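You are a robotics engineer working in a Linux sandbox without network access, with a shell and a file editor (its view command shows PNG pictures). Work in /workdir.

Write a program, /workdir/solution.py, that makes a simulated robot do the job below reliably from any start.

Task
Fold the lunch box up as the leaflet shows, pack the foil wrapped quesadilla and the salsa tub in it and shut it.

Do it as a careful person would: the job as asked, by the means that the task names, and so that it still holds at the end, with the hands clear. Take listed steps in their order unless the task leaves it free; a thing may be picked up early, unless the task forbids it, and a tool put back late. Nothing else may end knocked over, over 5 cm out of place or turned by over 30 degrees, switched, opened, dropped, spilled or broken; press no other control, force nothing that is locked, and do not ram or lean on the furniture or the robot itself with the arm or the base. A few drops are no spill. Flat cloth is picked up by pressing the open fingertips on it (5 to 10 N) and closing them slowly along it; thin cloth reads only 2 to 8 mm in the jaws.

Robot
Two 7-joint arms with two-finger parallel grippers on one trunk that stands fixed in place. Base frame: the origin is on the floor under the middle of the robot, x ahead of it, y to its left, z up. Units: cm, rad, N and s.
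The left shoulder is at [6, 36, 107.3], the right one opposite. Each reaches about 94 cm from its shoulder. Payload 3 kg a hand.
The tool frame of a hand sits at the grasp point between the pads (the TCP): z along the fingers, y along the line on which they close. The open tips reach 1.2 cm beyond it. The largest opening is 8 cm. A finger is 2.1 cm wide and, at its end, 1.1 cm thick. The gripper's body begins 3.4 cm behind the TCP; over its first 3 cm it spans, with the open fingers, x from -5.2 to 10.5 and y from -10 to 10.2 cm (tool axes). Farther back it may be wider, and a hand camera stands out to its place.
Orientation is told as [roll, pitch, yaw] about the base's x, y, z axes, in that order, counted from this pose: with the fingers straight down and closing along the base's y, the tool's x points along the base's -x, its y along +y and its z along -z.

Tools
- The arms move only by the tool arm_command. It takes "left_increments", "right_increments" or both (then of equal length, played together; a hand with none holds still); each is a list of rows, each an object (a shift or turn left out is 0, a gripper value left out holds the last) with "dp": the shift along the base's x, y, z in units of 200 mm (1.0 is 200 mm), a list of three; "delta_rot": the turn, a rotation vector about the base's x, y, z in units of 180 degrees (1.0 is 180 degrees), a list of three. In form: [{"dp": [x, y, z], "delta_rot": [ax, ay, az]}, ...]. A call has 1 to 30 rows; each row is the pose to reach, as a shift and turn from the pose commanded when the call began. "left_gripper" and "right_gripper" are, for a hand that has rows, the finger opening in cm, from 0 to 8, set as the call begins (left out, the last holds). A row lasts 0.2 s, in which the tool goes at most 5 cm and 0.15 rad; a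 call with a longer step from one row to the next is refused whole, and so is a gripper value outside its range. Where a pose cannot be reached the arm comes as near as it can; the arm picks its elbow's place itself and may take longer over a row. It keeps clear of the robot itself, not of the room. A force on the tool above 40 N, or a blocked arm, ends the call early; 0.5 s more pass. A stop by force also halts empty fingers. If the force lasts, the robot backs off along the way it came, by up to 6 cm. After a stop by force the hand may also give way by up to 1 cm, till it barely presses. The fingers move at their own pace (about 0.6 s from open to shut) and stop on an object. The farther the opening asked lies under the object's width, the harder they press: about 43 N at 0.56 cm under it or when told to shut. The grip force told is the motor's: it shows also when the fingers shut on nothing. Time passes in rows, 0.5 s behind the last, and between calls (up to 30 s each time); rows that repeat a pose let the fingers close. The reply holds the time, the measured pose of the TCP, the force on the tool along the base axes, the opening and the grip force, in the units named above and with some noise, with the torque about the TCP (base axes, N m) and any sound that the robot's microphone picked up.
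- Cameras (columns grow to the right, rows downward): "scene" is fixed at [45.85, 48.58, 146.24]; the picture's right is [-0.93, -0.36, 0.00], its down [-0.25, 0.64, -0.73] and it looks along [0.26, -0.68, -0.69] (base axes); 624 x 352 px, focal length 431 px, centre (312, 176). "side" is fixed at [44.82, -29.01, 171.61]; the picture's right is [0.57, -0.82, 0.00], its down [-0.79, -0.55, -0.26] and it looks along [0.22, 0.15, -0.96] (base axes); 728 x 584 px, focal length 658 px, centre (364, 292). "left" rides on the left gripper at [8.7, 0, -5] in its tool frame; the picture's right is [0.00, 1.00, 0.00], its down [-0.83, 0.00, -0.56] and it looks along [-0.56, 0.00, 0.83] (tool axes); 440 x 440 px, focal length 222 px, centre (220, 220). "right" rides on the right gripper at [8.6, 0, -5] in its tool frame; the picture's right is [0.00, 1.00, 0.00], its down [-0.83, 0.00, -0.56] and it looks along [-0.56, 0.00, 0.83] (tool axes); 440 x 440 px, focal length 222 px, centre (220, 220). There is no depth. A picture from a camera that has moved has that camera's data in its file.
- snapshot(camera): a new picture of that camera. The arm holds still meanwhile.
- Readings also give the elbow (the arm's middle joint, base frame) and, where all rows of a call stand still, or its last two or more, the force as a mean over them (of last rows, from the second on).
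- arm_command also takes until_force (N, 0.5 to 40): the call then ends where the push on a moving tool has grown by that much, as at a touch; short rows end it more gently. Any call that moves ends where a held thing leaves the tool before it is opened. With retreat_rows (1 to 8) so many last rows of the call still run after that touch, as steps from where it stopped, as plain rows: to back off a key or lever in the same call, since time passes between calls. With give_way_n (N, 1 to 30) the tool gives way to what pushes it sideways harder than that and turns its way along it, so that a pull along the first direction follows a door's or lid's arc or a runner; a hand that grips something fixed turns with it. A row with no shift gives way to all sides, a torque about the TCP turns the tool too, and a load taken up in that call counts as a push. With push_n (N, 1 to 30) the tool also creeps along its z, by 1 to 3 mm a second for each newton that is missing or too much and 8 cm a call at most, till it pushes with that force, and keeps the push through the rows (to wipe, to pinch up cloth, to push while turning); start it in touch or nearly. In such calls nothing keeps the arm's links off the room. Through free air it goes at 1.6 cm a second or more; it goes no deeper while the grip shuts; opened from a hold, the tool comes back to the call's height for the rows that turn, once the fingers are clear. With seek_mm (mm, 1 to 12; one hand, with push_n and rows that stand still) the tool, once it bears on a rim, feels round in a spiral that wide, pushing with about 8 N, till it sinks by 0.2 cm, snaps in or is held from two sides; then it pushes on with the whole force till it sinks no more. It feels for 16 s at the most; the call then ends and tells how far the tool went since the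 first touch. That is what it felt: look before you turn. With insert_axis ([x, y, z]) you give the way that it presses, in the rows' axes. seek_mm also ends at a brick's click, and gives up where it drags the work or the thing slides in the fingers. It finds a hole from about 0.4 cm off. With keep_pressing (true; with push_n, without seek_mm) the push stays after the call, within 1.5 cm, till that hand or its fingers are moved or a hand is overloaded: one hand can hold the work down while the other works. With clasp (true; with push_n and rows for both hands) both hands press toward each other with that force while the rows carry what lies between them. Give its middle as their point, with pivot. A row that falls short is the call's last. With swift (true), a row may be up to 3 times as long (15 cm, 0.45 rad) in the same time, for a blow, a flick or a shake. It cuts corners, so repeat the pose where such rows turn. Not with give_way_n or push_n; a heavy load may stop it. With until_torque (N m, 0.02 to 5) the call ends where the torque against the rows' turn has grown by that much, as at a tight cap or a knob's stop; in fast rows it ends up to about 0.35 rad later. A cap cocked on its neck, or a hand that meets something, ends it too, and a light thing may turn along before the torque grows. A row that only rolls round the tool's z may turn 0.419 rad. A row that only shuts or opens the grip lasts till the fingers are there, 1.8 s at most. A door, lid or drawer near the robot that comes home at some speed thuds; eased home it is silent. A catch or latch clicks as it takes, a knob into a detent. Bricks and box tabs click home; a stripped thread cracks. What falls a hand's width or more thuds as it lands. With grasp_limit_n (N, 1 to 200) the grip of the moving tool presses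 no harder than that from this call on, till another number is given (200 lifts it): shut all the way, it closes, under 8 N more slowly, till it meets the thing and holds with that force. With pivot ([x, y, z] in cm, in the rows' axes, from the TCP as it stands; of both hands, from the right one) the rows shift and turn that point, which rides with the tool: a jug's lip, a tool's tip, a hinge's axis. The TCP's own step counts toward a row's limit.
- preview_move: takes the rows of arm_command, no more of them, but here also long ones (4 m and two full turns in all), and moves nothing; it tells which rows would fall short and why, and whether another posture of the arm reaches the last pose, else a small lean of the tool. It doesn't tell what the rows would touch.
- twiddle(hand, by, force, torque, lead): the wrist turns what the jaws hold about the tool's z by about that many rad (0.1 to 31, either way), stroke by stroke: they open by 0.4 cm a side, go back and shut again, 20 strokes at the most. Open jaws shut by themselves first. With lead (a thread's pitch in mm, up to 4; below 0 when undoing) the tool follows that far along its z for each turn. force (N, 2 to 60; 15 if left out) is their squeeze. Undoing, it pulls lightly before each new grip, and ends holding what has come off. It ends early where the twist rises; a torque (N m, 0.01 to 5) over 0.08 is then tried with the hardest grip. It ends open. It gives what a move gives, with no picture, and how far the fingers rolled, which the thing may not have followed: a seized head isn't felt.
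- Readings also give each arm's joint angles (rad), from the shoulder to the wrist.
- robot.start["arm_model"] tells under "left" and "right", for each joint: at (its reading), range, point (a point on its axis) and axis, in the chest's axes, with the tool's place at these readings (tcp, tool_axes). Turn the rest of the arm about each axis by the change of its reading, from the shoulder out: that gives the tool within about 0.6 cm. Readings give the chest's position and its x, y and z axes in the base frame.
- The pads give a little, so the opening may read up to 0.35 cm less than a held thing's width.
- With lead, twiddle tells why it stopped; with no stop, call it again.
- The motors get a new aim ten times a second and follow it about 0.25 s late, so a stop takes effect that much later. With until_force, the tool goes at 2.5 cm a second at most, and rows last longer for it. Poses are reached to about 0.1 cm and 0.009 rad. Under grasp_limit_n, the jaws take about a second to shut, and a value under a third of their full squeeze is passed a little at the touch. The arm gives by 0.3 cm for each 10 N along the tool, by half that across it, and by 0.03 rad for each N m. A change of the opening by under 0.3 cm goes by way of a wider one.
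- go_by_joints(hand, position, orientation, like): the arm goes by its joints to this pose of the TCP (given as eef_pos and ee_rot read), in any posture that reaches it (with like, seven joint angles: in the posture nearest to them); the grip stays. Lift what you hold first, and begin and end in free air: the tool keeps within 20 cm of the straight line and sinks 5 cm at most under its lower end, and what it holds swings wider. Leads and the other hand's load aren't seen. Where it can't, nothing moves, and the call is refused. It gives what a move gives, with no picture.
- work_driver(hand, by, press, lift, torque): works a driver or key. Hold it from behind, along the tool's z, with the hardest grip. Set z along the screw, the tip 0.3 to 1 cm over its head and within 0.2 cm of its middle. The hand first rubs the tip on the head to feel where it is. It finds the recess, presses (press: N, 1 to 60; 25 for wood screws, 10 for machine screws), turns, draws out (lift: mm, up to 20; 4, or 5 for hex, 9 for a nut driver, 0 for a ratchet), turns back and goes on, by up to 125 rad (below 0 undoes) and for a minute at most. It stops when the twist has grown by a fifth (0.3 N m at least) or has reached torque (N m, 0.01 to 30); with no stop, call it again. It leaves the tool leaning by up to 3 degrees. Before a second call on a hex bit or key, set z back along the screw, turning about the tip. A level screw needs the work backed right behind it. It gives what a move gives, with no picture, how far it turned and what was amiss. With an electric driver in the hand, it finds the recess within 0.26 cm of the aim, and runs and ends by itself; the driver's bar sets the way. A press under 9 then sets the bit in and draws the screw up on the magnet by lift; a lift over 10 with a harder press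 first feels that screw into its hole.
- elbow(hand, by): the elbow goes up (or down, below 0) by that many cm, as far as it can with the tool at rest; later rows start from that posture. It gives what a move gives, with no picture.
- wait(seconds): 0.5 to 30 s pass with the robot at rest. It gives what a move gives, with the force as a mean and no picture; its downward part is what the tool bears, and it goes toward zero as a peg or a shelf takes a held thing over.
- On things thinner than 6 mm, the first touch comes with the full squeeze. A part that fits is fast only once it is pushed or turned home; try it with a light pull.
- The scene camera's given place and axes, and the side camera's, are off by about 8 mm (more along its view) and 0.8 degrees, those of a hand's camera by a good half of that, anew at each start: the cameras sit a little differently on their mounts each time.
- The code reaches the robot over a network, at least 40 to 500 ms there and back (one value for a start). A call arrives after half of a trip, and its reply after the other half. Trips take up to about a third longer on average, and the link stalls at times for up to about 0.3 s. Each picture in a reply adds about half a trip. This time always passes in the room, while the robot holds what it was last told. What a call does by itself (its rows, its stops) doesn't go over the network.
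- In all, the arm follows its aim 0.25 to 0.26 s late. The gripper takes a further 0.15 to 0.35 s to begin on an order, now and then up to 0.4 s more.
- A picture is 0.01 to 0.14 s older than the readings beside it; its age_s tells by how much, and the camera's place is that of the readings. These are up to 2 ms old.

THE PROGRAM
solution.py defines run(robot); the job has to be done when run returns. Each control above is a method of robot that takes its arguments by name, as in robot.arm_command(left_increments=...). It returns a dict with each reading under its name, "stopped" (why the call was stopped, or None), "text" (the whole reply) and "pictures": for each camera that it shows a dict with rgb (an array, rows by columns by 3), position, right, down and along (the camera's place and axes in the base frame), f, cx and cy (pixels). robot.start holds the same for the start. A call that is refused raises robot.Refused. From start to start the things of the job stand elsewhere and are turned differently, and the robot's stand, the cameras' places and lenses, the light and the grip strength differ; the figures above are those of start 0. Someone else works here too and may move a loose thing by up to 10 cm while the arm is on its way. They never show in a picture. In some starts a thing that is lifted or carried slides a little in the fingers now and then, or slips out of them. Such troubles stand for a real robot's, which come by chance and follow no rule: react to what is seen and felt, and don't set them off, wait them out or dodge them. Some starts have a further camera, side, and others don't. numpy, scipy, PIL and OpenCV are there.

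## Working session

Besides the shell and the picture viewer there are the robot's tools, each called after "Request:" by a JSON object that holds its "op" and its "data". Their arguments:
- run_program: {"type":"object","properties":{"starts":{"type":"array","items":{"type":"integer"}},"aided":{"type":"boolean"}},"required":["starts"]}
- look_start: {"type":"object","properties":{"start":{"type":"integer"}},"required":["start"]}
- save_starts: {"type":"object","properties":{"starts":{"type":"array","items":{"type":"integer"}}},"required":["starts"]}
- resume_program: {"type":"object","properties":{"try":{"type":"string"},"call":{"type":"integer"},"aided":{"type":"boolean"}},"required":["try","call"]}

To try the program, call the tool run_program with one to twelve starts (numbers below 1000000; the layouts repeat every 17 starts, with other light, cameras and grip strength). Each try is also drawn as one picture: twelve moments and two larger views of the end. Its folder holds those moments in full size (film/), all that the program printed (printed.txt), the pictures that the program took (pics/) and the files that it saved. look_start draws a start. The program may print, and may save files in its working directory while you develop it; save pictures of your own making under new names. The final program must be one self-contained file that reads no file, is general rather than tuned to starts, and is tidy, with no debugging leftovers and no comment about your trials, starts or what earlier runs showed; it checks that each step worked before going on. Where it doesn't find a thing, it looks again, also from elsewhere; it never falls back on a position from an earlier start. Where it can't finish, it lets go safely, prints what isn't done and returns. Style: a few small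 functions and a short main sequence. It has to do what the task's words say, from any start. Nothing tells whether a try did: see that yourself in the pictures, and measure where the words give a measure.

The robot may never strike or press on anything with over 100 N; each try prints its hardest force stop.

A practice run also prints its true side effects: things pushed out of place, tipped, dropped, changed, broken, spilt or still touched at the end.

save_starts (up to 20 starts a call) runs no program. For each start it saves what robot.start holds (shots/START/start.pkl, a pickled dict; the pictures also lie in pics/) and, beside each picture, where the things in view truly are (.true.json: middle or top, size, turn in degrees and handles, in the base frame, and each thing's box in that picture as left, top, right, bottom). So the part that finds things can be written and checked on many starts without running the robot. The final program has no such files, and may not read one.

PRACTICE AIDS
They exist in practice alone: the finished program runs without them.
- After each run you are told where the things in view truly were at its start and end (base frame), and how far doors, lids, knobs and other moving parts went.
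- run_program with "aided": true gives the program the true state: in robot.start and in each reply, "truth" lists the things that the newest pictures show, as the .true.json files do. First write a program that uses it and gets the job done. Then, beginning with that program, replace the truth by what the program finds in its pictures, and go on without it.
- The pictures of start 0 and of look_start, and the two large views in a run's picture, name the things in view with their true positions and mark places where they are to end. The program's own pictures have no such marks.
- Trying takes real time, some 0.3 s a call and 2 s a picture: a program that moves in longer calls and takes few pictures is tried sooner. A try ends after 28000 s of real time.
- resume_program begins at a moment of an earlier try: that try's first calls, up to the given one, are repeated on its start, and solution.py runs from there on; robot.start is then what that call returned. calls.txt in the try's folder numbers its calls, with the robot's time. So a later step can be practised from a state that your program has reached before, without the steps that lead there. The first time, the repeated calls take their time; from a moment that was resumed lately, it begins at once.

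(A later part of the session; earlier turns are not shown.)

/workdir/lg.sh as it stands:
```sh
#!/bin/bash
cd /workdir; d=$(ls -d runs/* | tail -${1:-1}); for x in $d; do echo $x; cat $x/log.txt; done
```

```bash
cd /workdir; ./lg.sh
```

```text
runs/041_start14
[3] pressed: l[51.11 4.89 75.49] F[-2.1 2.5 7.4] g0.00 r[56.95 -14.76 75.50] F[-2.3 -1.1 6.6] g0.00 |  @46.8,-7.0,-74
[4] dragged -20 [-18.06  -3.88   0.  ]: l[36.85 0.29 75.49] F[2.7 5.8 12.7] g0.00 r[35.46 -20.24 75.50] F[2.6 -2.1 5.5] g0.00 |  @31.2,-9.7,-92
[5] placed: l[36.85 0.22 81.10] F[0.7 -0.2 0.1] g0.00 e[0.05 -0.04 -0.39] 0.3d r[35.31 -20.37 81.12] F[0.5 0.1 0.0] g0.00 e[-0.05 -0.08 -0.38] 0.3d |  @31.1,-9.7,-92
[14] held: l[-5.49 -7.04 1.03] F[-1.1 -0.3 0.1] g5.98 r[5.43 5.76 1.46] F[2.5 -3.5 26.6] g7.97 e[-0.20 0.13 0.98] 0.2d |  @31.6,-9.8,-92
[15] up: l[-5.37 -4.32 4.59] F[-0.1 -4.4 0.9] g6.05 e[0.13 -0.19 -0.03] 0.3d r[5.54 5.46 1.47] F[3.7 5.6 25.2] g8.00 e[-0.10 0.32 0.99] 0.7d | FW=59 @31.9,-9.8,-93
[18] gripped: l[-5.34 -6.50 3.97] F[1.4 2.9 1.2] g0.25 e[0.16 0.19 0.16] 0.8d r[5.50 5.41 1.49] F[2.3 4.3 23.9] g8.01 e[-0.14 0.27 1.01] 0.2d | FW=68 @31.8,-9.8,-93
   NOTE left hand out of reach, approached as far as the arm can: row 4 (row 4: the arm would meet the other arm; short by 0.4 cm and 0.087 rad)
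   short by [-0.38 -0.11  0.16] q [ 0.36  0.46  0.62  2.48 -1.    0.4   0.26]
   NOTE left hand out of reach, approached as far as the arm can: row 1 (row 1: the arm would meet the other arm; short by 0.5 cm and 0.087 rad)
   short by [-0.23 -0.11  0.23] q [ 0.36  0.46  0.62  2.48 -1.01  0.4   0.27]
   NOTE left hand out of reach, approached as far as the arm can: row 1 (row 1: the arm would meet the other arm; short by 0.4 cm and 0.105 rad)
   short by [-0.35 -0.12  0.01] q [ 0.36  0.47  0.62  2.48 -1.    0.4   0.27]
   NOTE left hand out of reach, approached as far as the arm can: row 1 (row 1: the arm would meet the other arm; short by 0.4 cm and 0.087 rad)
   short by [-0.37 -0.03 -0.01] q [ 0.36  0.47  0.62  2.48 -1.    0.4   0.27]
   NOTE left hand out of reach, approached as far as the arm can: row 1 (row 1: the arm would meet the other arm; short by 0.3 cm and 0.087 rad)
   short by [-0.29 -0.1   0.2 ] q [ 0.36  0.46  0.62  2.48 -1.01  0.4   0.28]
[25] seated: l[-5.39 -5.56 4.28] F[-1.8 1.3 5.9] g0.66 r[4.90 13.58 5.12] F[0.4 -0.4 0.0] g8.01 | FW=44 @34.7,-9.4,-92
   NOTE left hand out of reach, approached as far as the arm can: row 1 (row 1: the arm would meet the other arm; short by 0.2 cm and 0.052 rad)
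   short by [-6.14  0.07 -9.33] q [ 0.33  0.47  0.64  2.48 -0.96  0.4   0.22]
[28] tipped: l[-5.36 -5.55 4.30] F[-1.3 0.2 8.5] g0.70 r[5.10 13.66 1.79] F[-0.2 0.7 -0.3] g8.01 | FW=44 @34.7,-9.4,-92
   NOTE left hand out of reach, approached as far as the arm can: row 1 (row 1: the arm would meet the other arm; short by 1.4 cm and 0.0 rad)
   short by [-1.12 -0.07 -4.16] q [ 0.33  0.47  0.65  2.48 -0.95  0.4   0.21]
   STOP stopped in row 7 (left hand): the force on the tool passed its limit at 40 N (th
[31] swung: l[-5.56 -5.02 5.84] F[0.6 -0.2 1.5] g0.23 r[16.98 13.58 13.18] F[0.1 0.3 0.5] g8.01 | FW=82 @32.6,-9.1,-92
   STOP stopped in row 3 (left hand): the force on the tool passed its limit at 40 N (th
[35] carried: l[34.57 -4.12 85.74] F[-0.2 -0.1 0.1] g2.49 e[-0.18 -0.05 -0.08] 0.2d r[44.57 -27.15 87.17] F[-0.4 0.3 0.1] g8.01 | FW=50 @39.3,-9.2,-94
[41] pinned: l[-17.25 0.17 1.59] F[-0.6 0.1 19.3] g5.96 e[-0.06 0.25 0.41] 0.5d r[17.55 6.48 13.19] F[-0.1 0.2 0.5] g8.01 | FW=50? @39.3,-9.2,-94
[43] lid 55: l[-17.26 0.17 1.59] F[-0.5 -0.1 20.7] g5.96 e[-0.07 0.25 0.41] 0.4d r[2.00 17.11 14.78] F[-0.2 -0.7 -0.2] g0.00 | FW=50? @39.3,-9.2,-94
[44] lid 85: l[-17.26 0.17 1.59] F[1.0 0.7 20.4] g5.96 e[-0.07 0.25 0.41] 0.4d r[2.27 7.83 19.00] F[0.9 0.3 -0.1] g0.00 e[0.27 -0.09 0.11] 0.3d | FW=50 @39.3,-9.2,-94
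[45] lid 140: l[-17.26 0.17 1.59] F[-0.5 -0.4 22.3] g5.96 e[-0.07 0.25 0.41] 0.4d r[2.04 -3.58 9.83] F[0.2 -0.2 0.2] g0.00 | FW=50 @39.3,-9.2,-94
[46] lid 145: l[-17.26 0.17 1.59] F[-0.2 0.5 20.3] g5.96 e[-0.07 0.25 0.41] 0.4d r[2.02 -3.43 8.32] F[0.3 0.7 -0.2] g0.00 | FW=50 @39.3,-9.2,-94
[47] lid 150: l[-17.26 0.17 1.59] F[-0.7 0.4 20.7] g5.96 e[-0.07 0.25 0.41] 0.4d r[2.02 -4.03 7.47] F[0.4 0.4 -0.2] g0.00 | FW=50 @39.3,-9.2,-94
[48] lid free: l[-17.26 0.17 1.59] F[-0.7 -0.0 20.0] g5.96 e[-0.07 0.25 0.41] 0.4d r[1.98 14.48 22.86] F[0.3 0.2 -0.3] g0.00 | FW=50 @39.3,-9.2,-94
[57] taken: l[-5.87 -5.22 3.63] F[0.2 -0.3 -0.2] g0.00 e[-0.06 0.05 -0.34] 0.8d r[20.17 8.09 23.37] F[0.2 0.0 -1.2] g0.00 e[0.17 0.09 0.17] 0.2d | FW=39 @45.1,-11.3,-98
[58] at work place: l[45.11 -1.73 77.56] F[-0.3 0.1 0.1] g0.00 e[-0.04 0.11 -0.41] 0.8d r[45.97 -29.87 97.38] F[-0.1 0.0 -0.9] g0.00 e[0.08 -0.16 0.18] 0.2d | FW=39 @51.6,-12.7,-119
[59] behind: l[-6.44 -10.99 3.58] F[0.6 0.7 1.1] g0.00 e[-0.07 -0.08 -0.39] 0.8d r[11.83 4.29 3.31] F[-0.8 -0.1 0.6] g7.01 | FW=39 @51.6,-12.7,-119
[60] back 90: l[-6.44 -10.97 3.58] F[-0.1 -0.2 -0.6] g0.00 e[-0.07 -0.06 -0.39] 0.8d r[5.26 1.56 5.35] F[0.4 1.1 -0.5] g7.01 qr[-0.1 0.6 0.7 2.2 1.9 -0.3 -1.1] | FW=39 @51.6,-12.7,-119
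[61] back top: l[-6.45 -10.99 3.58] F[0.0 -0.2 -0.3] g0.00 e[-0.08 -0.09 -0.39] 0.8d r[2.92 2.57 5.67] F[-0.3 0.3 -0.4] g7.01 qr[-0.3 0.8 0.9 2.1 2.0 -0.5 -1.4] | FW=39 @51.6,-12.7,-119
[62] back more: l[-6.45 -10.99 3.58] F[-0.7 -0.2 -0.8] g0.00 e[-0.08 -0.09 -0.39] 0.8d r[2.34 2.97 5.48] F[-0.1 -0.2 -0.4] g7.01 qr[-0.3 0.8 0.9 2.1 2.0 -0.5 -1.4] | FW=39 @51.6,-12.7,-119
[63] back free: l[-6.45 -10.99 3.57] F[-0.5 -1.2 -0.8] g0.00 e[-0.08 -0.08 -0.40] 0.8d r[6.63 -0.25 10.64] F[-0.2 -0.0 0.0] g7.01 e[0.09 -0.16 -0.11] 0.1d qr[-0.4 0.5 1.0 2.3 2.0 -0.4 -1.5] | FW=39 @51.6,-12.7,-119
[64] front 90: l[-6.45 -10.99 3.58] F[-0.2 -0.0 0.2] g0.00 e[-0.08 -0.09 -0.39] 0.8d r[9.74 -2.03 3.58] F[-0.2 -0.2 -0.5] g0.00 qr[-0.5 0.7 1.0 2.3 2.1 -0.3 -1.4] | FW=39 RFE=-1 @51.7,-12.8,-120
[65] front top: l[-6.45 -10.99 3.57] F[0.0 -0.1 0.0] g0.00 e[-0.08 -0.08 -0.40] 0.8d r[7.37 -1.83 3.49] F[-1.0 0.5 -0.3] g0.00 e[0.12 -0.03 -0.08] 0.3d qr[-0.5 0.8 1.0 2.2 2.1 -0.4 -1.4] | FW=39 RFE=-1 @51.7,-12.8,-120
[66] front more: l[-6.44 -10.99 3.58] F[0.4 0.1 0.2] g0.00 e[-0.07 -0.08 -0.39] 0.8d r[6.79 -2.09 3.52] F[0.1 0.0 -0.4] g0.00 qr[-0.5 0.8 0.9 2.2 2.1 -0.4 -1.4] | FW=39 RFE=-1 @51.7,-12.8,-120
[67] front free: l[-6.44 -10.98 3.57] F[1.4 -0.3 0.5] g0.00 e[-0.07 -0.07 -0.40] 0.8d r[11.15 -2.90 9.79] F[0.3 0.2 -0.3] g0.00 e[0.13 -0.18 0.22] 0.3d qr[-0.8 0.7 1.2 2.4 2.3 -0.4 -1.5] | FW=39 RFE=-1 @51.7,-12.8,-120
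```

```bash
cd /workdir; ls
```

```text
__pycache__
dev
lg.sh
mk.sh
pics
runs
shots
solution.py
start0
```

```bash
cd /workdir; cat dev/lib.py; cat dev/drag.py
```

```text
import numpy as np, cv2, pickle
from scipy.spatial.transform import Rotation as Rot
np.set_printoptions(precision=2, suppress=True, linewidth=200)
LOG = open('log.txt', 'w')
def say(*a): print(*a, file=LOG, flush=True)
DOWN = np.diag([-1., 1., -1.])
def rot(axis, deg):
    a = np.asarray(axis, float); return Rot.from_rotvec(a/np.linalg.norm(a)*np.radians(deg)).as_matrix()
X, Y, Z = np.eye(3)
class Rig:
    def __init__(s, robot):
        s.robot = robot; s.r = robot.start; s.cmd = {}; s.n = 0; s.truth = {}
        for h in ('left', 'right'): s.cmd[h] = s.meas(h)
        s.note(s.r)
    def note(s, r):
        t = r.get('truth')
        if t:
            if isinstance(t, dict): t = t.get('things', t)
            for x in t: s.truth[x['name']] = x
            s.fresh = {x['name'] for x in t}
    def meas(s, h):
        return np.array(s.r[h+'_eef_pos'], float), Rot.from_euler('xyz', s.r[h+'_ee_rot']).as_matrix() @ DOWN
    def force(s, h): return np.array(s.r[h+'_contact_force'])
    def rows(s, paths, step=4.5, turn=0.14):
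        hands = list(paths); n = max(len(p) for p in paths.values())
        cur = {h: s.cmd[h] for h in hands}; out = {h: [] for h in hands}
        for i in range(n):
            nxt = {h: paths[h][min(i, len(paths[h])-1)] for h in hands}
            rv = {h: Rot.from_matrix(nxt[h][1] @ cur[h][1].T).as_rotvec() for h in hands}
            k = int(np.ceil(max(1, *[max(np.linalg.norm(nxt[h][0]-cur[h][0])/step, np.linalg.norm(rv[h])/turn) for h in hands])))
            for j in range(1, k+1):
                for h in hands:
                    out[h].append((cur[h][0]+(nxt[h][0]-cur[h][0])*j/k, Rot.from_rotvec(rv[h]*j/k).as_matrix() @ cur[h][1]))
            cur = nxt
        return out
    def move(s, left=None, right=None, step=4.5, turn=0.14, grip=None, **kw):
        paths = {h: ([p] if isinstance(p, tuple) else p) for h, p in (('left', left), ('right', right)) if p is not None}
        rows = s.rows(paths, step, turn); n = len(next(iter(rows.values())))
        for i in range(0, n, 30):
            a = dict(kw)
            for h in rows:
                p0, R0 = s.cmd[h]
                a[h+'_increments'] = [dict(dp=((p-p0)/20).tolist(), delta_rot=(Rot.from_matrix(R @ R0.T).as_rotvec()/np.pi).tolist()) for p, R in rows[h][i:i+30]]
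                if grip is not None and i == 0:
                    g = grip.get(h) if isinstance(grip, dict) else grip
                    if g is not None: a[h+'_gripper'] = g
            s.r = s.robot.arm_command(**a); s.n += 1; s.note(s.r)
            for h in rows: s.cmd[h] = rows[h][i:i+30][-1]
            extra = [l for l in s.r['text'].split('\n') if ':' not in l[:22] and not l.startswith(('left_', 'right_', 'stops so far')) and 'joints allow' not in l and l]
            if extra and not s.r['stopped']: say('   NOTE', ' '.join(extra)[:400])
            for h in ('left', 'right'):
                off = np.linalg.norm(s.meas(h)[0]-s.cmd[h][0])
                if s.r['stopped'] or (h in rows and ('push_n' in kw or 'give_way_n' in kw or extra)):
                    if h in rows and extra and not s.r['stopped']: say('   short by', s.meas(h)[0]-s.cmd[h][0], 'q', np.array(s.r[h+'_joint angles']))
                    s.cmd[h] = s.meas(h)
            if any('out of reach' in l for l in extra): return False
            if s.r['stopped']:
                ('passed its limit' in s.r['stopped'] or 'until_force' not in kw) and say('   STOP', s.r['stopped'][:80]); return False
        return True
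    def log(s, tag='', hands='lr', B=None):
        o = f'[{s.n}] {tag}:'
        f = lambda v, n=2: ' '.join(f'{x:.{n}f}' for x in v)
        for h in ('left', 'right'):
            if h[0] not in hands: continue
            p, R = s.meas(h); F = s.force(h); d = p-s.cmd[h][0]
            e = np.degrees(np.linalg.norm(Rot.from_matrix(R @ s.cmd[h][1].T).as_rotvec()))
            if B: p, F, d = B.local(p), B.R.T @ F, B.R.T @ d
            o += f' {h[0]}[{f(p)}] F[{f(F,1)}] g{s.r[h+"_finger_gap"]:.2f}' + (f' e[{f(d)}] {e:.1f}d' if np.linalg.norm(d) > .15 or e > 1 else '')
        for h in ('left', 'right'):
            q = s.r[h+'_joint angles']
            if abs(q[4]) > 1.6 or q[5] < -.4: o += f' q{h[0]}[{f(q,1)}]'
        say(o + s.astr())
    def astr(s):
        if not s.truth: return ''
        ab = lambda n: ''.join(w[0] for w in n[10:].split()).upper() if n != 'lunch box lid' else 'LID'
        b = s.truth['lunch box']
        return ' | ' + ' '.join(f"{ab(n)}={t['now']:.0f}{'' if n in s.fresh else '?'}" for n, t in sorted(s.truth.items()) if 'now' in t and abs(t['now']) > 0.5) + f" @{b['centre'][0]},{b['centre'][1]},{b['yaw']:.0f}" + (f" tilt{b['tilt']}" if b['tilt'] else '')
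    def snap(s, cam, name=None):
        r = s.robot.snapshot(camera=cam); s.n += 1; s.note(r); p = r['pictures'][cam]
        if name: pickle.dump(p, open(name+'.pkl', 'wb'))
        return p
class Box:
    def __init__(s, c, yaw, z=74.0, k=1):
        s.o = np.array([c[0], c[1], z]); s.R = rot(Z, yaw) @ np.diag([k, 1, 1]); s.yaw = yaw; s.k = k
    def side(s, k): return Box(s.o, s.yaw, s.o[2], k)
    def moved(s, u, v): return Box(s.o+s.R @ [u, v, 0], s.yaw, s.o[2], s.k)
    def pose(s, p, R, tip=(0, 0, 1.2)):
        Rw = s.R @ R
        return s.o + s.R @ np.asarray(p, float) - Rw @ np.asarray(tip, float), Rw @ np.diag([1, s.k, 1])
    def local(s, p): return s.R.T @ (np.asarray(p) - s.o)
def hand(cam, lean=0., roll=0.):
    """box-frame orientation; cam: azimuth (deg) of the camera side; lean>0: wrist leans away from the camera side"""
    return rot(Z, cam+180) @ rot(Y, lean) @ rot(X, roll) @ DOWN
def truebox(g):
    t = g.truth['lunch box']; return Box(t['centre'], t['yaw'])
def hold(g, h, n=4, **kw): return g.move(**{h: [g.cmd[h]]*n}, **kw)
def shift(g, h, d, **kw): return g.move(**{h: (g.cmd[h][0]+np.asarray(d, float), g.cmd[h][1])}, **kw)

def sind(a): return np.sin(np.radians(a))
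def cosd(a): return np.cos(np.radians(a))
class Crease:
    """2-D frame across a crease: s outward along the table, w up."""
    def __init__(s, B, at, out, cam):
        s.B = B; s.at = np.array([at[0], at[1], 0.]); s.e = np.array([out[0], out[1], 0.]); s.R0 = hand(cam)
        s.k = np.sign(s.R0[:, 1] @ s.e)
    def pose(s, x, w, tilt, side=0., depth=1.2):
        """the tool point (side outward, depth along the fingers) at (x, w); tilt>0: wrist leans inward"""
        return s.B.pose(s.at+s.e*x+Z*w, rot(np.cross(s.e, Z), tilt) @ s.R0, (0, s.k*side, depth))
DN = [0, 0, -1]
def info(g, h, C):
    p, R = g.meas(h); e = C.B.R @ C.e
    say('     tilt %.2f' % np.degrees(np.arcsin(R[:, 2] @ e)), 'torque %.2f' % (np.array(g.r[h+'_wrist_torque']) @ np.cross(e, Z)), 'gf', g.r[h+'_grasp_force'], 't', g.r['time_s'])
def lowest(R, gap=0.):
    """how far the fingertips reach below the TCP"""
    return -1.2*R[2, 2]+0.9*abs(R[2, 0])+(gap/2+1.1)*abs(R[2, 1])
def stand(B, u, v, w, R, gap=0.):
    """pose with the middle of the tips over (u, v) and their lowest point at w"""
    p, Rw = B.pose((u, v, 0), R); p[2] = B.o[2]+w+lowest(Rw, gap); return p, Rw
def sync(g, h): g.cmd[h] = g.meas(h)
def exact(g, h, pose, tol=0.07, **kw):
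    g.move(**{h: pose}, **kw); pose = pose[-1] if isinstance(pose, list) else pose
    if np.linalg.norm(g.meas(h)[0]-pose[0]) > tol: sync(g, h); g.move(**{h: pose})
def nudge(g, h, d, n=3):
    p, R = g.cmd[h]; return g.move(**{h: [(p+d, R)]*n})
def press(g, h, P=20, above=0.5):
    """from just above the card: down, then as deep as gives P, with no push sideways"""
    shift(g, h, -Z*(above+P/50), step=0.2)
    for i in range(3):
        e = g.force(h)-Z*P
        if np.abs(e).max() < 2.2: break
        nudge(g, h, np.clip(e/[50, 50, 32], -.4, .4))
def pad_on(g, h, C, r, tilt=-4):
    """the outer pad down on the table and against the edge"""
    w = 0.03-1.1*sind(tilt)
    exact(g, h, [C.pose(r+0.7, 3, tilt, 4), C.pose(r+0.7, w+0.2, tilt, 4)], grip=8)
    exact(g, h, [C.pose(r+0.6, w, tilt, 4), C.pose(r-0.4, w, tilt, 4)], step=0.3)
def pad_bear(g, h, C, N=5):
    e = C.B.R @ C.e
    for i in range(4):
        F = g.force(h) @ e if i else 0
        if F > N-1.5: return True
        nudge(g, h, -e*(N-F)/25, 4)
    return False
def arc(g, h, C, r, angles, bow=0.35, roll=lambda a: 0):
    """carry the pad's edge on a circle about the crease, from where it bears"""
    p, R = g.cmd[h]; e = C.B.R @ C.e; T = np.array([0, C.k*4, 1.2]); q = p+R @ T; path = []
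    for a in angles:
        rr = r-bow*min(1, a/12); R1 = rot(np.cross(e, Z), roll(a)) @ R
        path.append((q+e*(rr*cosd(a)-r)+Z*rr*sind(a)-R1 @ (T-[0, 0, np.clip((a-20)/30, 0, 1)]), R1))
    return path
def preview(g, **paths):
    a = {}
    for h, rows in paths.items():
        p0, R0 = g.cmd[h]
        a[h+'_increments'] = [dict(dp=((p-p0)/20).tolist(), delta_rot=(Rot.from_matrix(R @ R0.T).as_rotvec()/np.pi).tolist()) for p, R in rows]
    return g.robot.preview_move(**a)['text']
def feasible(g, L, Rr):
    """each hand comes in from its own side"""
    t = preview(g, left=[(L[0]+[0, 20, 8], L[1]), (L[0]+[0, 20, 8], L[1]), L], right=[(Rr[0]+[0, -10, 8], Rr[1]), Rr, Rr])
    return t
def wrap(a): return (a+180) % 360-180
PAIRS = [((-10.3, 7.5), (10.3, 7.5))]
def drag(g, B, T, P=7, gain=1.25):
    a = np.clip(wrap(T.yaw-B.yaw)*gain, -70, 70)
    az = lambda p: B.yaw+np.degrees(np.arctan2(p[0][1]-p[1][1], p[0][0]-p[1][0]))
    pair = min([p[::k] for p in PAIRS for k in (1, -1)], key=lambda p: abs(wrap(az(p)-90+a/2)))
    c = np.array([0, 4., 0]); c0 = B.o+B.R @ c; d = (T.o+T.R @ c-c0)*gain
    def at(f, w):
        Bf = Box(c0+d*f-rot(Z, B.yaw+a*f) @ c, B.yaw+a*f)
        return {h: Bf.pose((*p, w), hand(az(pair)-B.yaw+k)) for h, p, k in zip(('left', 'right'), pair, (0, 180))}
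    g.move(**at(0, 6), grip=0); g.move(**at(0, 0.7), step=2)
    g.move(**{h: [g.cmd[h]]*5 for h in g.cmd}, push_n=P); g.log('pressed')
    w = {h: g.cmd[h][0][2]-at(0, 0)[h][0][2] for h in g.cmd}
    g.move(**{h: [at(f, w[h])[h] for f in np.linspace(0, 1, 8)[1:]] for h in g.cmd}, step=1.0); g.log(f'dragged {a:.0f} {d}')
    while g.meas('left')[0][2] < 78: g.move(**{h: [(g.cmd[h][0]+Z*d, g.cmd[h][1]) for d in (.2, .5, 1.5, 6)] for h in g.cmd})
def place(g, T):
    for i in range(6):
        B = truebox(g)
        if abs(wrap(T.yaw-B.yaw)) < 4 and np.linalg.norm(T.o-B.o) < 1.5: break
        drag(g, B, T)
```

```bash
cd /workdir; cat dev/s1.py; cat dev/e12.py; cat mk.sh lg.sh
```

```text
def pad_path(C, L, gap, steps):
    """steps: (flap angle, outward roll, overlap, bite)"""
    out = []
    for a, ro, o, bite in steps:
        r = L-bite
        if a < 90-ro: x, w = r*cosd(a)+.15*sind(a)-o*sind(ro), .15+r*sind(a)-.15*cosd(a)-o*cosd(ro)
        else: x, w = (r-o)*cosd(a)+.15*sind(a), .15+(r-o)*sind(a)-.15*cosd(a)
        out.append(C.pose(x, w, -ro, gap/2))
    return out
def wall_grip(B, u, fold, tilt=0., depth=2.2, cam=180, lean=0.):
    """closed fingers on the front wall; the floor may be tipped up about the back crease"""
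    c = np.array([u, 5.27-10.54*cosd(tilt), .15+10.54*sind(tilt)]); a = fold+tilt
    return B.pose(c+(4.93-depth)*np.array([0, -cosd(a), sind(a)]), rot(X, 90-a) @ hand(cam, lean))
def reseat(g, h, pose):
    g.move(**{h: [pose]*2}, grip=1.0); exact(g, h, pose); g.move(**{h: [pose]*2}, grip=0)
def front_up(g, ro=20, G=6, L=4.93):
    B = truebox(g); C = Crease(B, (-5.5, -5.27), (0, -1), 180); H = hand(0)
    g.move(right=stand(B, 5.5, 5.8, 4, H), left=C.pose(L+1.5, 4, -ro, G/2), grip={'left': G, 'right': 8})
    exact(g, 'right', stand(B, 5.5, 5.8, 0.8, H))
    exact(g, 'left', pad_path(C, L, G, [(0, ro, 1.2, -1.5), (0, ro, 1.2, -.6), (0, ro, 1.2, .4)]), step=0.5)
    press(g, 'right', 26); g.log('held', B=B)
    B = B.moved(0, .5); C = Crease(B, (-5.5, -5.27), (0, -1), 180)
    g.move(left=pad_path(C, L, G, [(a, ro, np.interp(a, (25, 60), (1.2, 2.2)), np.interp(a, (0, 12, 40), (0, .2, .1))) for a in (3, 7, 12, 18, 25, 32, 39, 46, 53, 60, 67)]), step=1.0); g.log('up', B=B)
    for gap in (4, 2, 0):
        g.move(left=pad_path(C, L, max(gap, .3), [(69, ro, 2.2, 0)]), grip=gap)
    g.log('gripped', B=B)
    shift(g, 'right', Z*1.6, step=.5); g.move(right=[stand(B, 5, 13.6, 2, H), stand(B, 5, 13.6, 4, H)], step=2)
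    g.move(left=[wall_grip(B, -5.5, a) for a in (80, 90)]); reseat(g, 'left', wall_grip(B, -5.5, 90)); g.log('seated', B=B)
    exact(g, 'right', stand(B, 5, 13.6, .55, H), step=1)
    fold = lambda t: 90-t*1.05
    g.move(left=[wall_grip(B, -5.5, fold(t), t) for t in range(0, 66, 5)], step=1.5); g.log('tipped', B=B)
    g.move(left=[wall_grip(B, -5.5, fold(t), t) for t in range(60, 24, -5)], step=1.5)
    g.move(right=[stand(B, 5, 13.6, 8, H), stand(B, 17, 13.6, 12, H)])
    g.move(left=[wall_grip(B, -5.5, fold(t), t) for t in range(20, -1, -5)]+[wall_grip(B, -5.5, a) for a in range(95, 121, 5)], step=1.5); g.log('swung', B=B)
    g.move(left=[wall_grip(B, -5.5, a) for a in range(112, 71, -8)])
def carry(g, h, d):
    p, R = g.cmd[h]; g.move(**{h: [(p+Z*.3, R), (p+d+Z*.3, R), (p+d, R)]}, step=2.5)
def let_go(g, h, up=6, gap=2.5):
    g.move(**{h: [g.cmd[h]]*2}, grip=gap); shift(g, h, -g.cmd[h][1][:, 2]*up)
def pin(g, h, B, u, P=20):
    H = hand(0 if u > 0 else 180, -8)
    g.move(**{h: stand(B, u, 0, 8, H)}, grip=6); exact(g, h, stand(B, u, 0, .8, H)); press(g, h, P)
def tip_arc(B, v0, k, u, steps, H):
    """closed fingertips over the crease at v0 whose flap lies toward k; steps: (angle, radius)"""
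    return [B.pose((u, v0+k*(r*cosd(a)+.15*sind(a)), .15+r*sind(a)-.15*cosd(a)), H, (-k*np.sign(H[1, 0]), 0, 1.2)) for a, r in steps]
def lid_over(g):
    B = truebox(g); pin(g, 'left', B, -17); g.log('pinned', B=B)
    Hh = lambda a: hand(270, np.interp(a, (30, 85), (35, 5)))
    def edge(a, o, back=0):
        H = Hh(a); return B.pose(np.array([2, 5.27+back+19.7*cosd(a), .15+19.7*sind(a)])+o*H[:, 2], H, (-np.sign(H[1, 0]), 0, 1.2))
    g.move(right=[B.pose((10, 22, 18), Hh(60)), edge(15, -9, -2), edge(15, 0, 2.5), edge(15, 2.5, 1)], grip=0)
    g.move(right=[edge(a, np.interp(a, (15, 85), (3, 2))) for a in range(15, 56, 5)], step=2.5); g.log('lid 55', B=B)
    g.move(right=[edge(a, np.interp(a, (15, 85), (3, 2))) for a in range(60, 86, 5)], step=2.5); g.log('lid 85', B=B)
    rad = lambda a: np.interp(a, (115, 140), (17.7, 13)); H = Hh(90)
    g.move(right=tip_arc(B, 5.27, 1, 2, [(a, rad(a)) for a in range(90, 141, 5)], H), step=2.5); g.log('lid 140', B=B)
    g.move(right=tip_arc(B, 5.27, 1, 2, [(145, 12)], H), step=.5); g.log('lid 145', B=B)
    g.move(right=tip_arc(B, 5.27, 1, 2, [(150, 12)], H), step=.5); g.log('lid 150', B=B)
    g.move(right=tip_arc(B, 5.27, 1, 2, [(a, rad(a)) for a in range(140, 69, -5)]+[(70, 23)], H), step=3); g.log('lid free', B=B)
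def take_wall(g, h, B, lean=25):
    """B is mirrored so that this hand is on its left"""
    P = lambda a, d=2.2: wall_grip(B, -5.3, a, depth=d, lean=-lean)
    p, R = P(75); g.move(**{h: [(p-R[:, 2]*7, R), (p-R[:, 2]*3, R), (p, R)]}, grip=4, step=2.5)
    g.move(**{h: [P(75)]*2}, grip=0); g.move(**{h: [P(82), P(90)]}); reseat(g, h, P(90)); g.log('taken', B=B)
def ear_frame(s, wall, a):
    R = rot(X, s*wall); c = np.array([8, s*5.27, .15]); return c, R @ rot(-Y, a)
def ear_pose(B, s, wall, a, r, z, H, gap):
    c, R = ear_frame(s, wall, a); n = R[:, 2]; q = c+R @ [r, s*z, -.15]
    V = np.array([(x, 0 if gap else y*(1.1+.41*d), -d) for x in (-1, 1) for y in (-1, 1) for d in (0, 2)]) @ H.T
    return B.pose(q-n*(V @ n).max(), H, (0, -np.sign(H[:, 1] @ n)*gap/2, 1.2))
def ears(g, h, B, top=135):
    def back(a):
        H = hand(-np.interp(a, (0, 85), (0, 85)), -np.interp(a, (0, 60, 110), (22, 15, 5)), np.interp(a, (0, 60, 110), (5, 10, 18)))
        return ear_pose(B, 1, 76+10*cosd(a)*(a > 0), a, np.interp(a, (80, 100), (3.6, 3.9)), 2.2, H, 7)
    p, R = back(-18); g.move(**{h: [(p+B.R @ [8, 0, 10], R), (p+B.R @ [5, 0, 3], R), (p+B.R @ [3, 0, 0], R), (p, R)]}, grip=7, step=3); g.log('behind', B=B)
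    g.move(**{h: [back(a) for a in range(-10, 91, 10)]}, step=1.2); g.log('back 90', B=B)
    g.move(**{h: [back(a) for a in range(100, top+1, 5)]}, step=1.2); g.log('back top', B=B)
    g.move(**{h: [back(top+12)]}, step=.5); g.log('back more', B=B)
    p, R = back(70); g.move(**{h: [back(a) for a in range(130, 69, -10)]+[(p+B.R @ [0, -1, 6], R)]}, step=2); g.log('back free', B=B)
    H = hand(270, 5, 20); front = lambda a: ear_pose(B, -1, 90, a, 3.2, 2.3, H, 0)
    p, R = front(0); p = p+B.R @ [0, -1.2, 0]
    g.move(**{h: [(p+Z*6, R), (p, R)]+[front(a) for a in range(0, 91, 10)]}, grip=0, step=1.5); g.log('front 90', B=B)
    g.move(**{h: [front(a) for a in range(100, top+1, 5)]}, step=1.2); g.log('front top', B=B)
    g.move(**{h: [front(top+8)]}, step=.5); g.log('front more', B=B)
    p, R = front(70); g.move(**{h: [front(a) for a in range(130, 69, -10)]+[(p+Z*6, R)]}, step=2); g.log('front free', B=B)
def run(robot):
    g = Rig(robot); place(g, Box((32.2, -9), -90)); g.log('placed')
    front_up(g); carry(g, 'left', X*6); let_go(g, 'left'); g.log('carried')
    lid_over(g); B = truebox(g)
    g.move(right=B.pose((20, 8, 22), hand(330))); shift(g, 'left', Z*10)
    take_wall(g, 'left', B); carry(g, 'left', np.array([50, -8, 74])-B.o); g.log('at work place')
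    ears(g, 'right', truebox(g))
#!/bin/bash
cd /workdir; cat dev/lib.py "$@" > solution.py; python3 -m py_compile solution.py
#!/bin/bash
cd /workdir; d=$(ls -d runs/* | tail -${1:-1}); for x in $d; do echo $x; cat $x/log.txt; done
```

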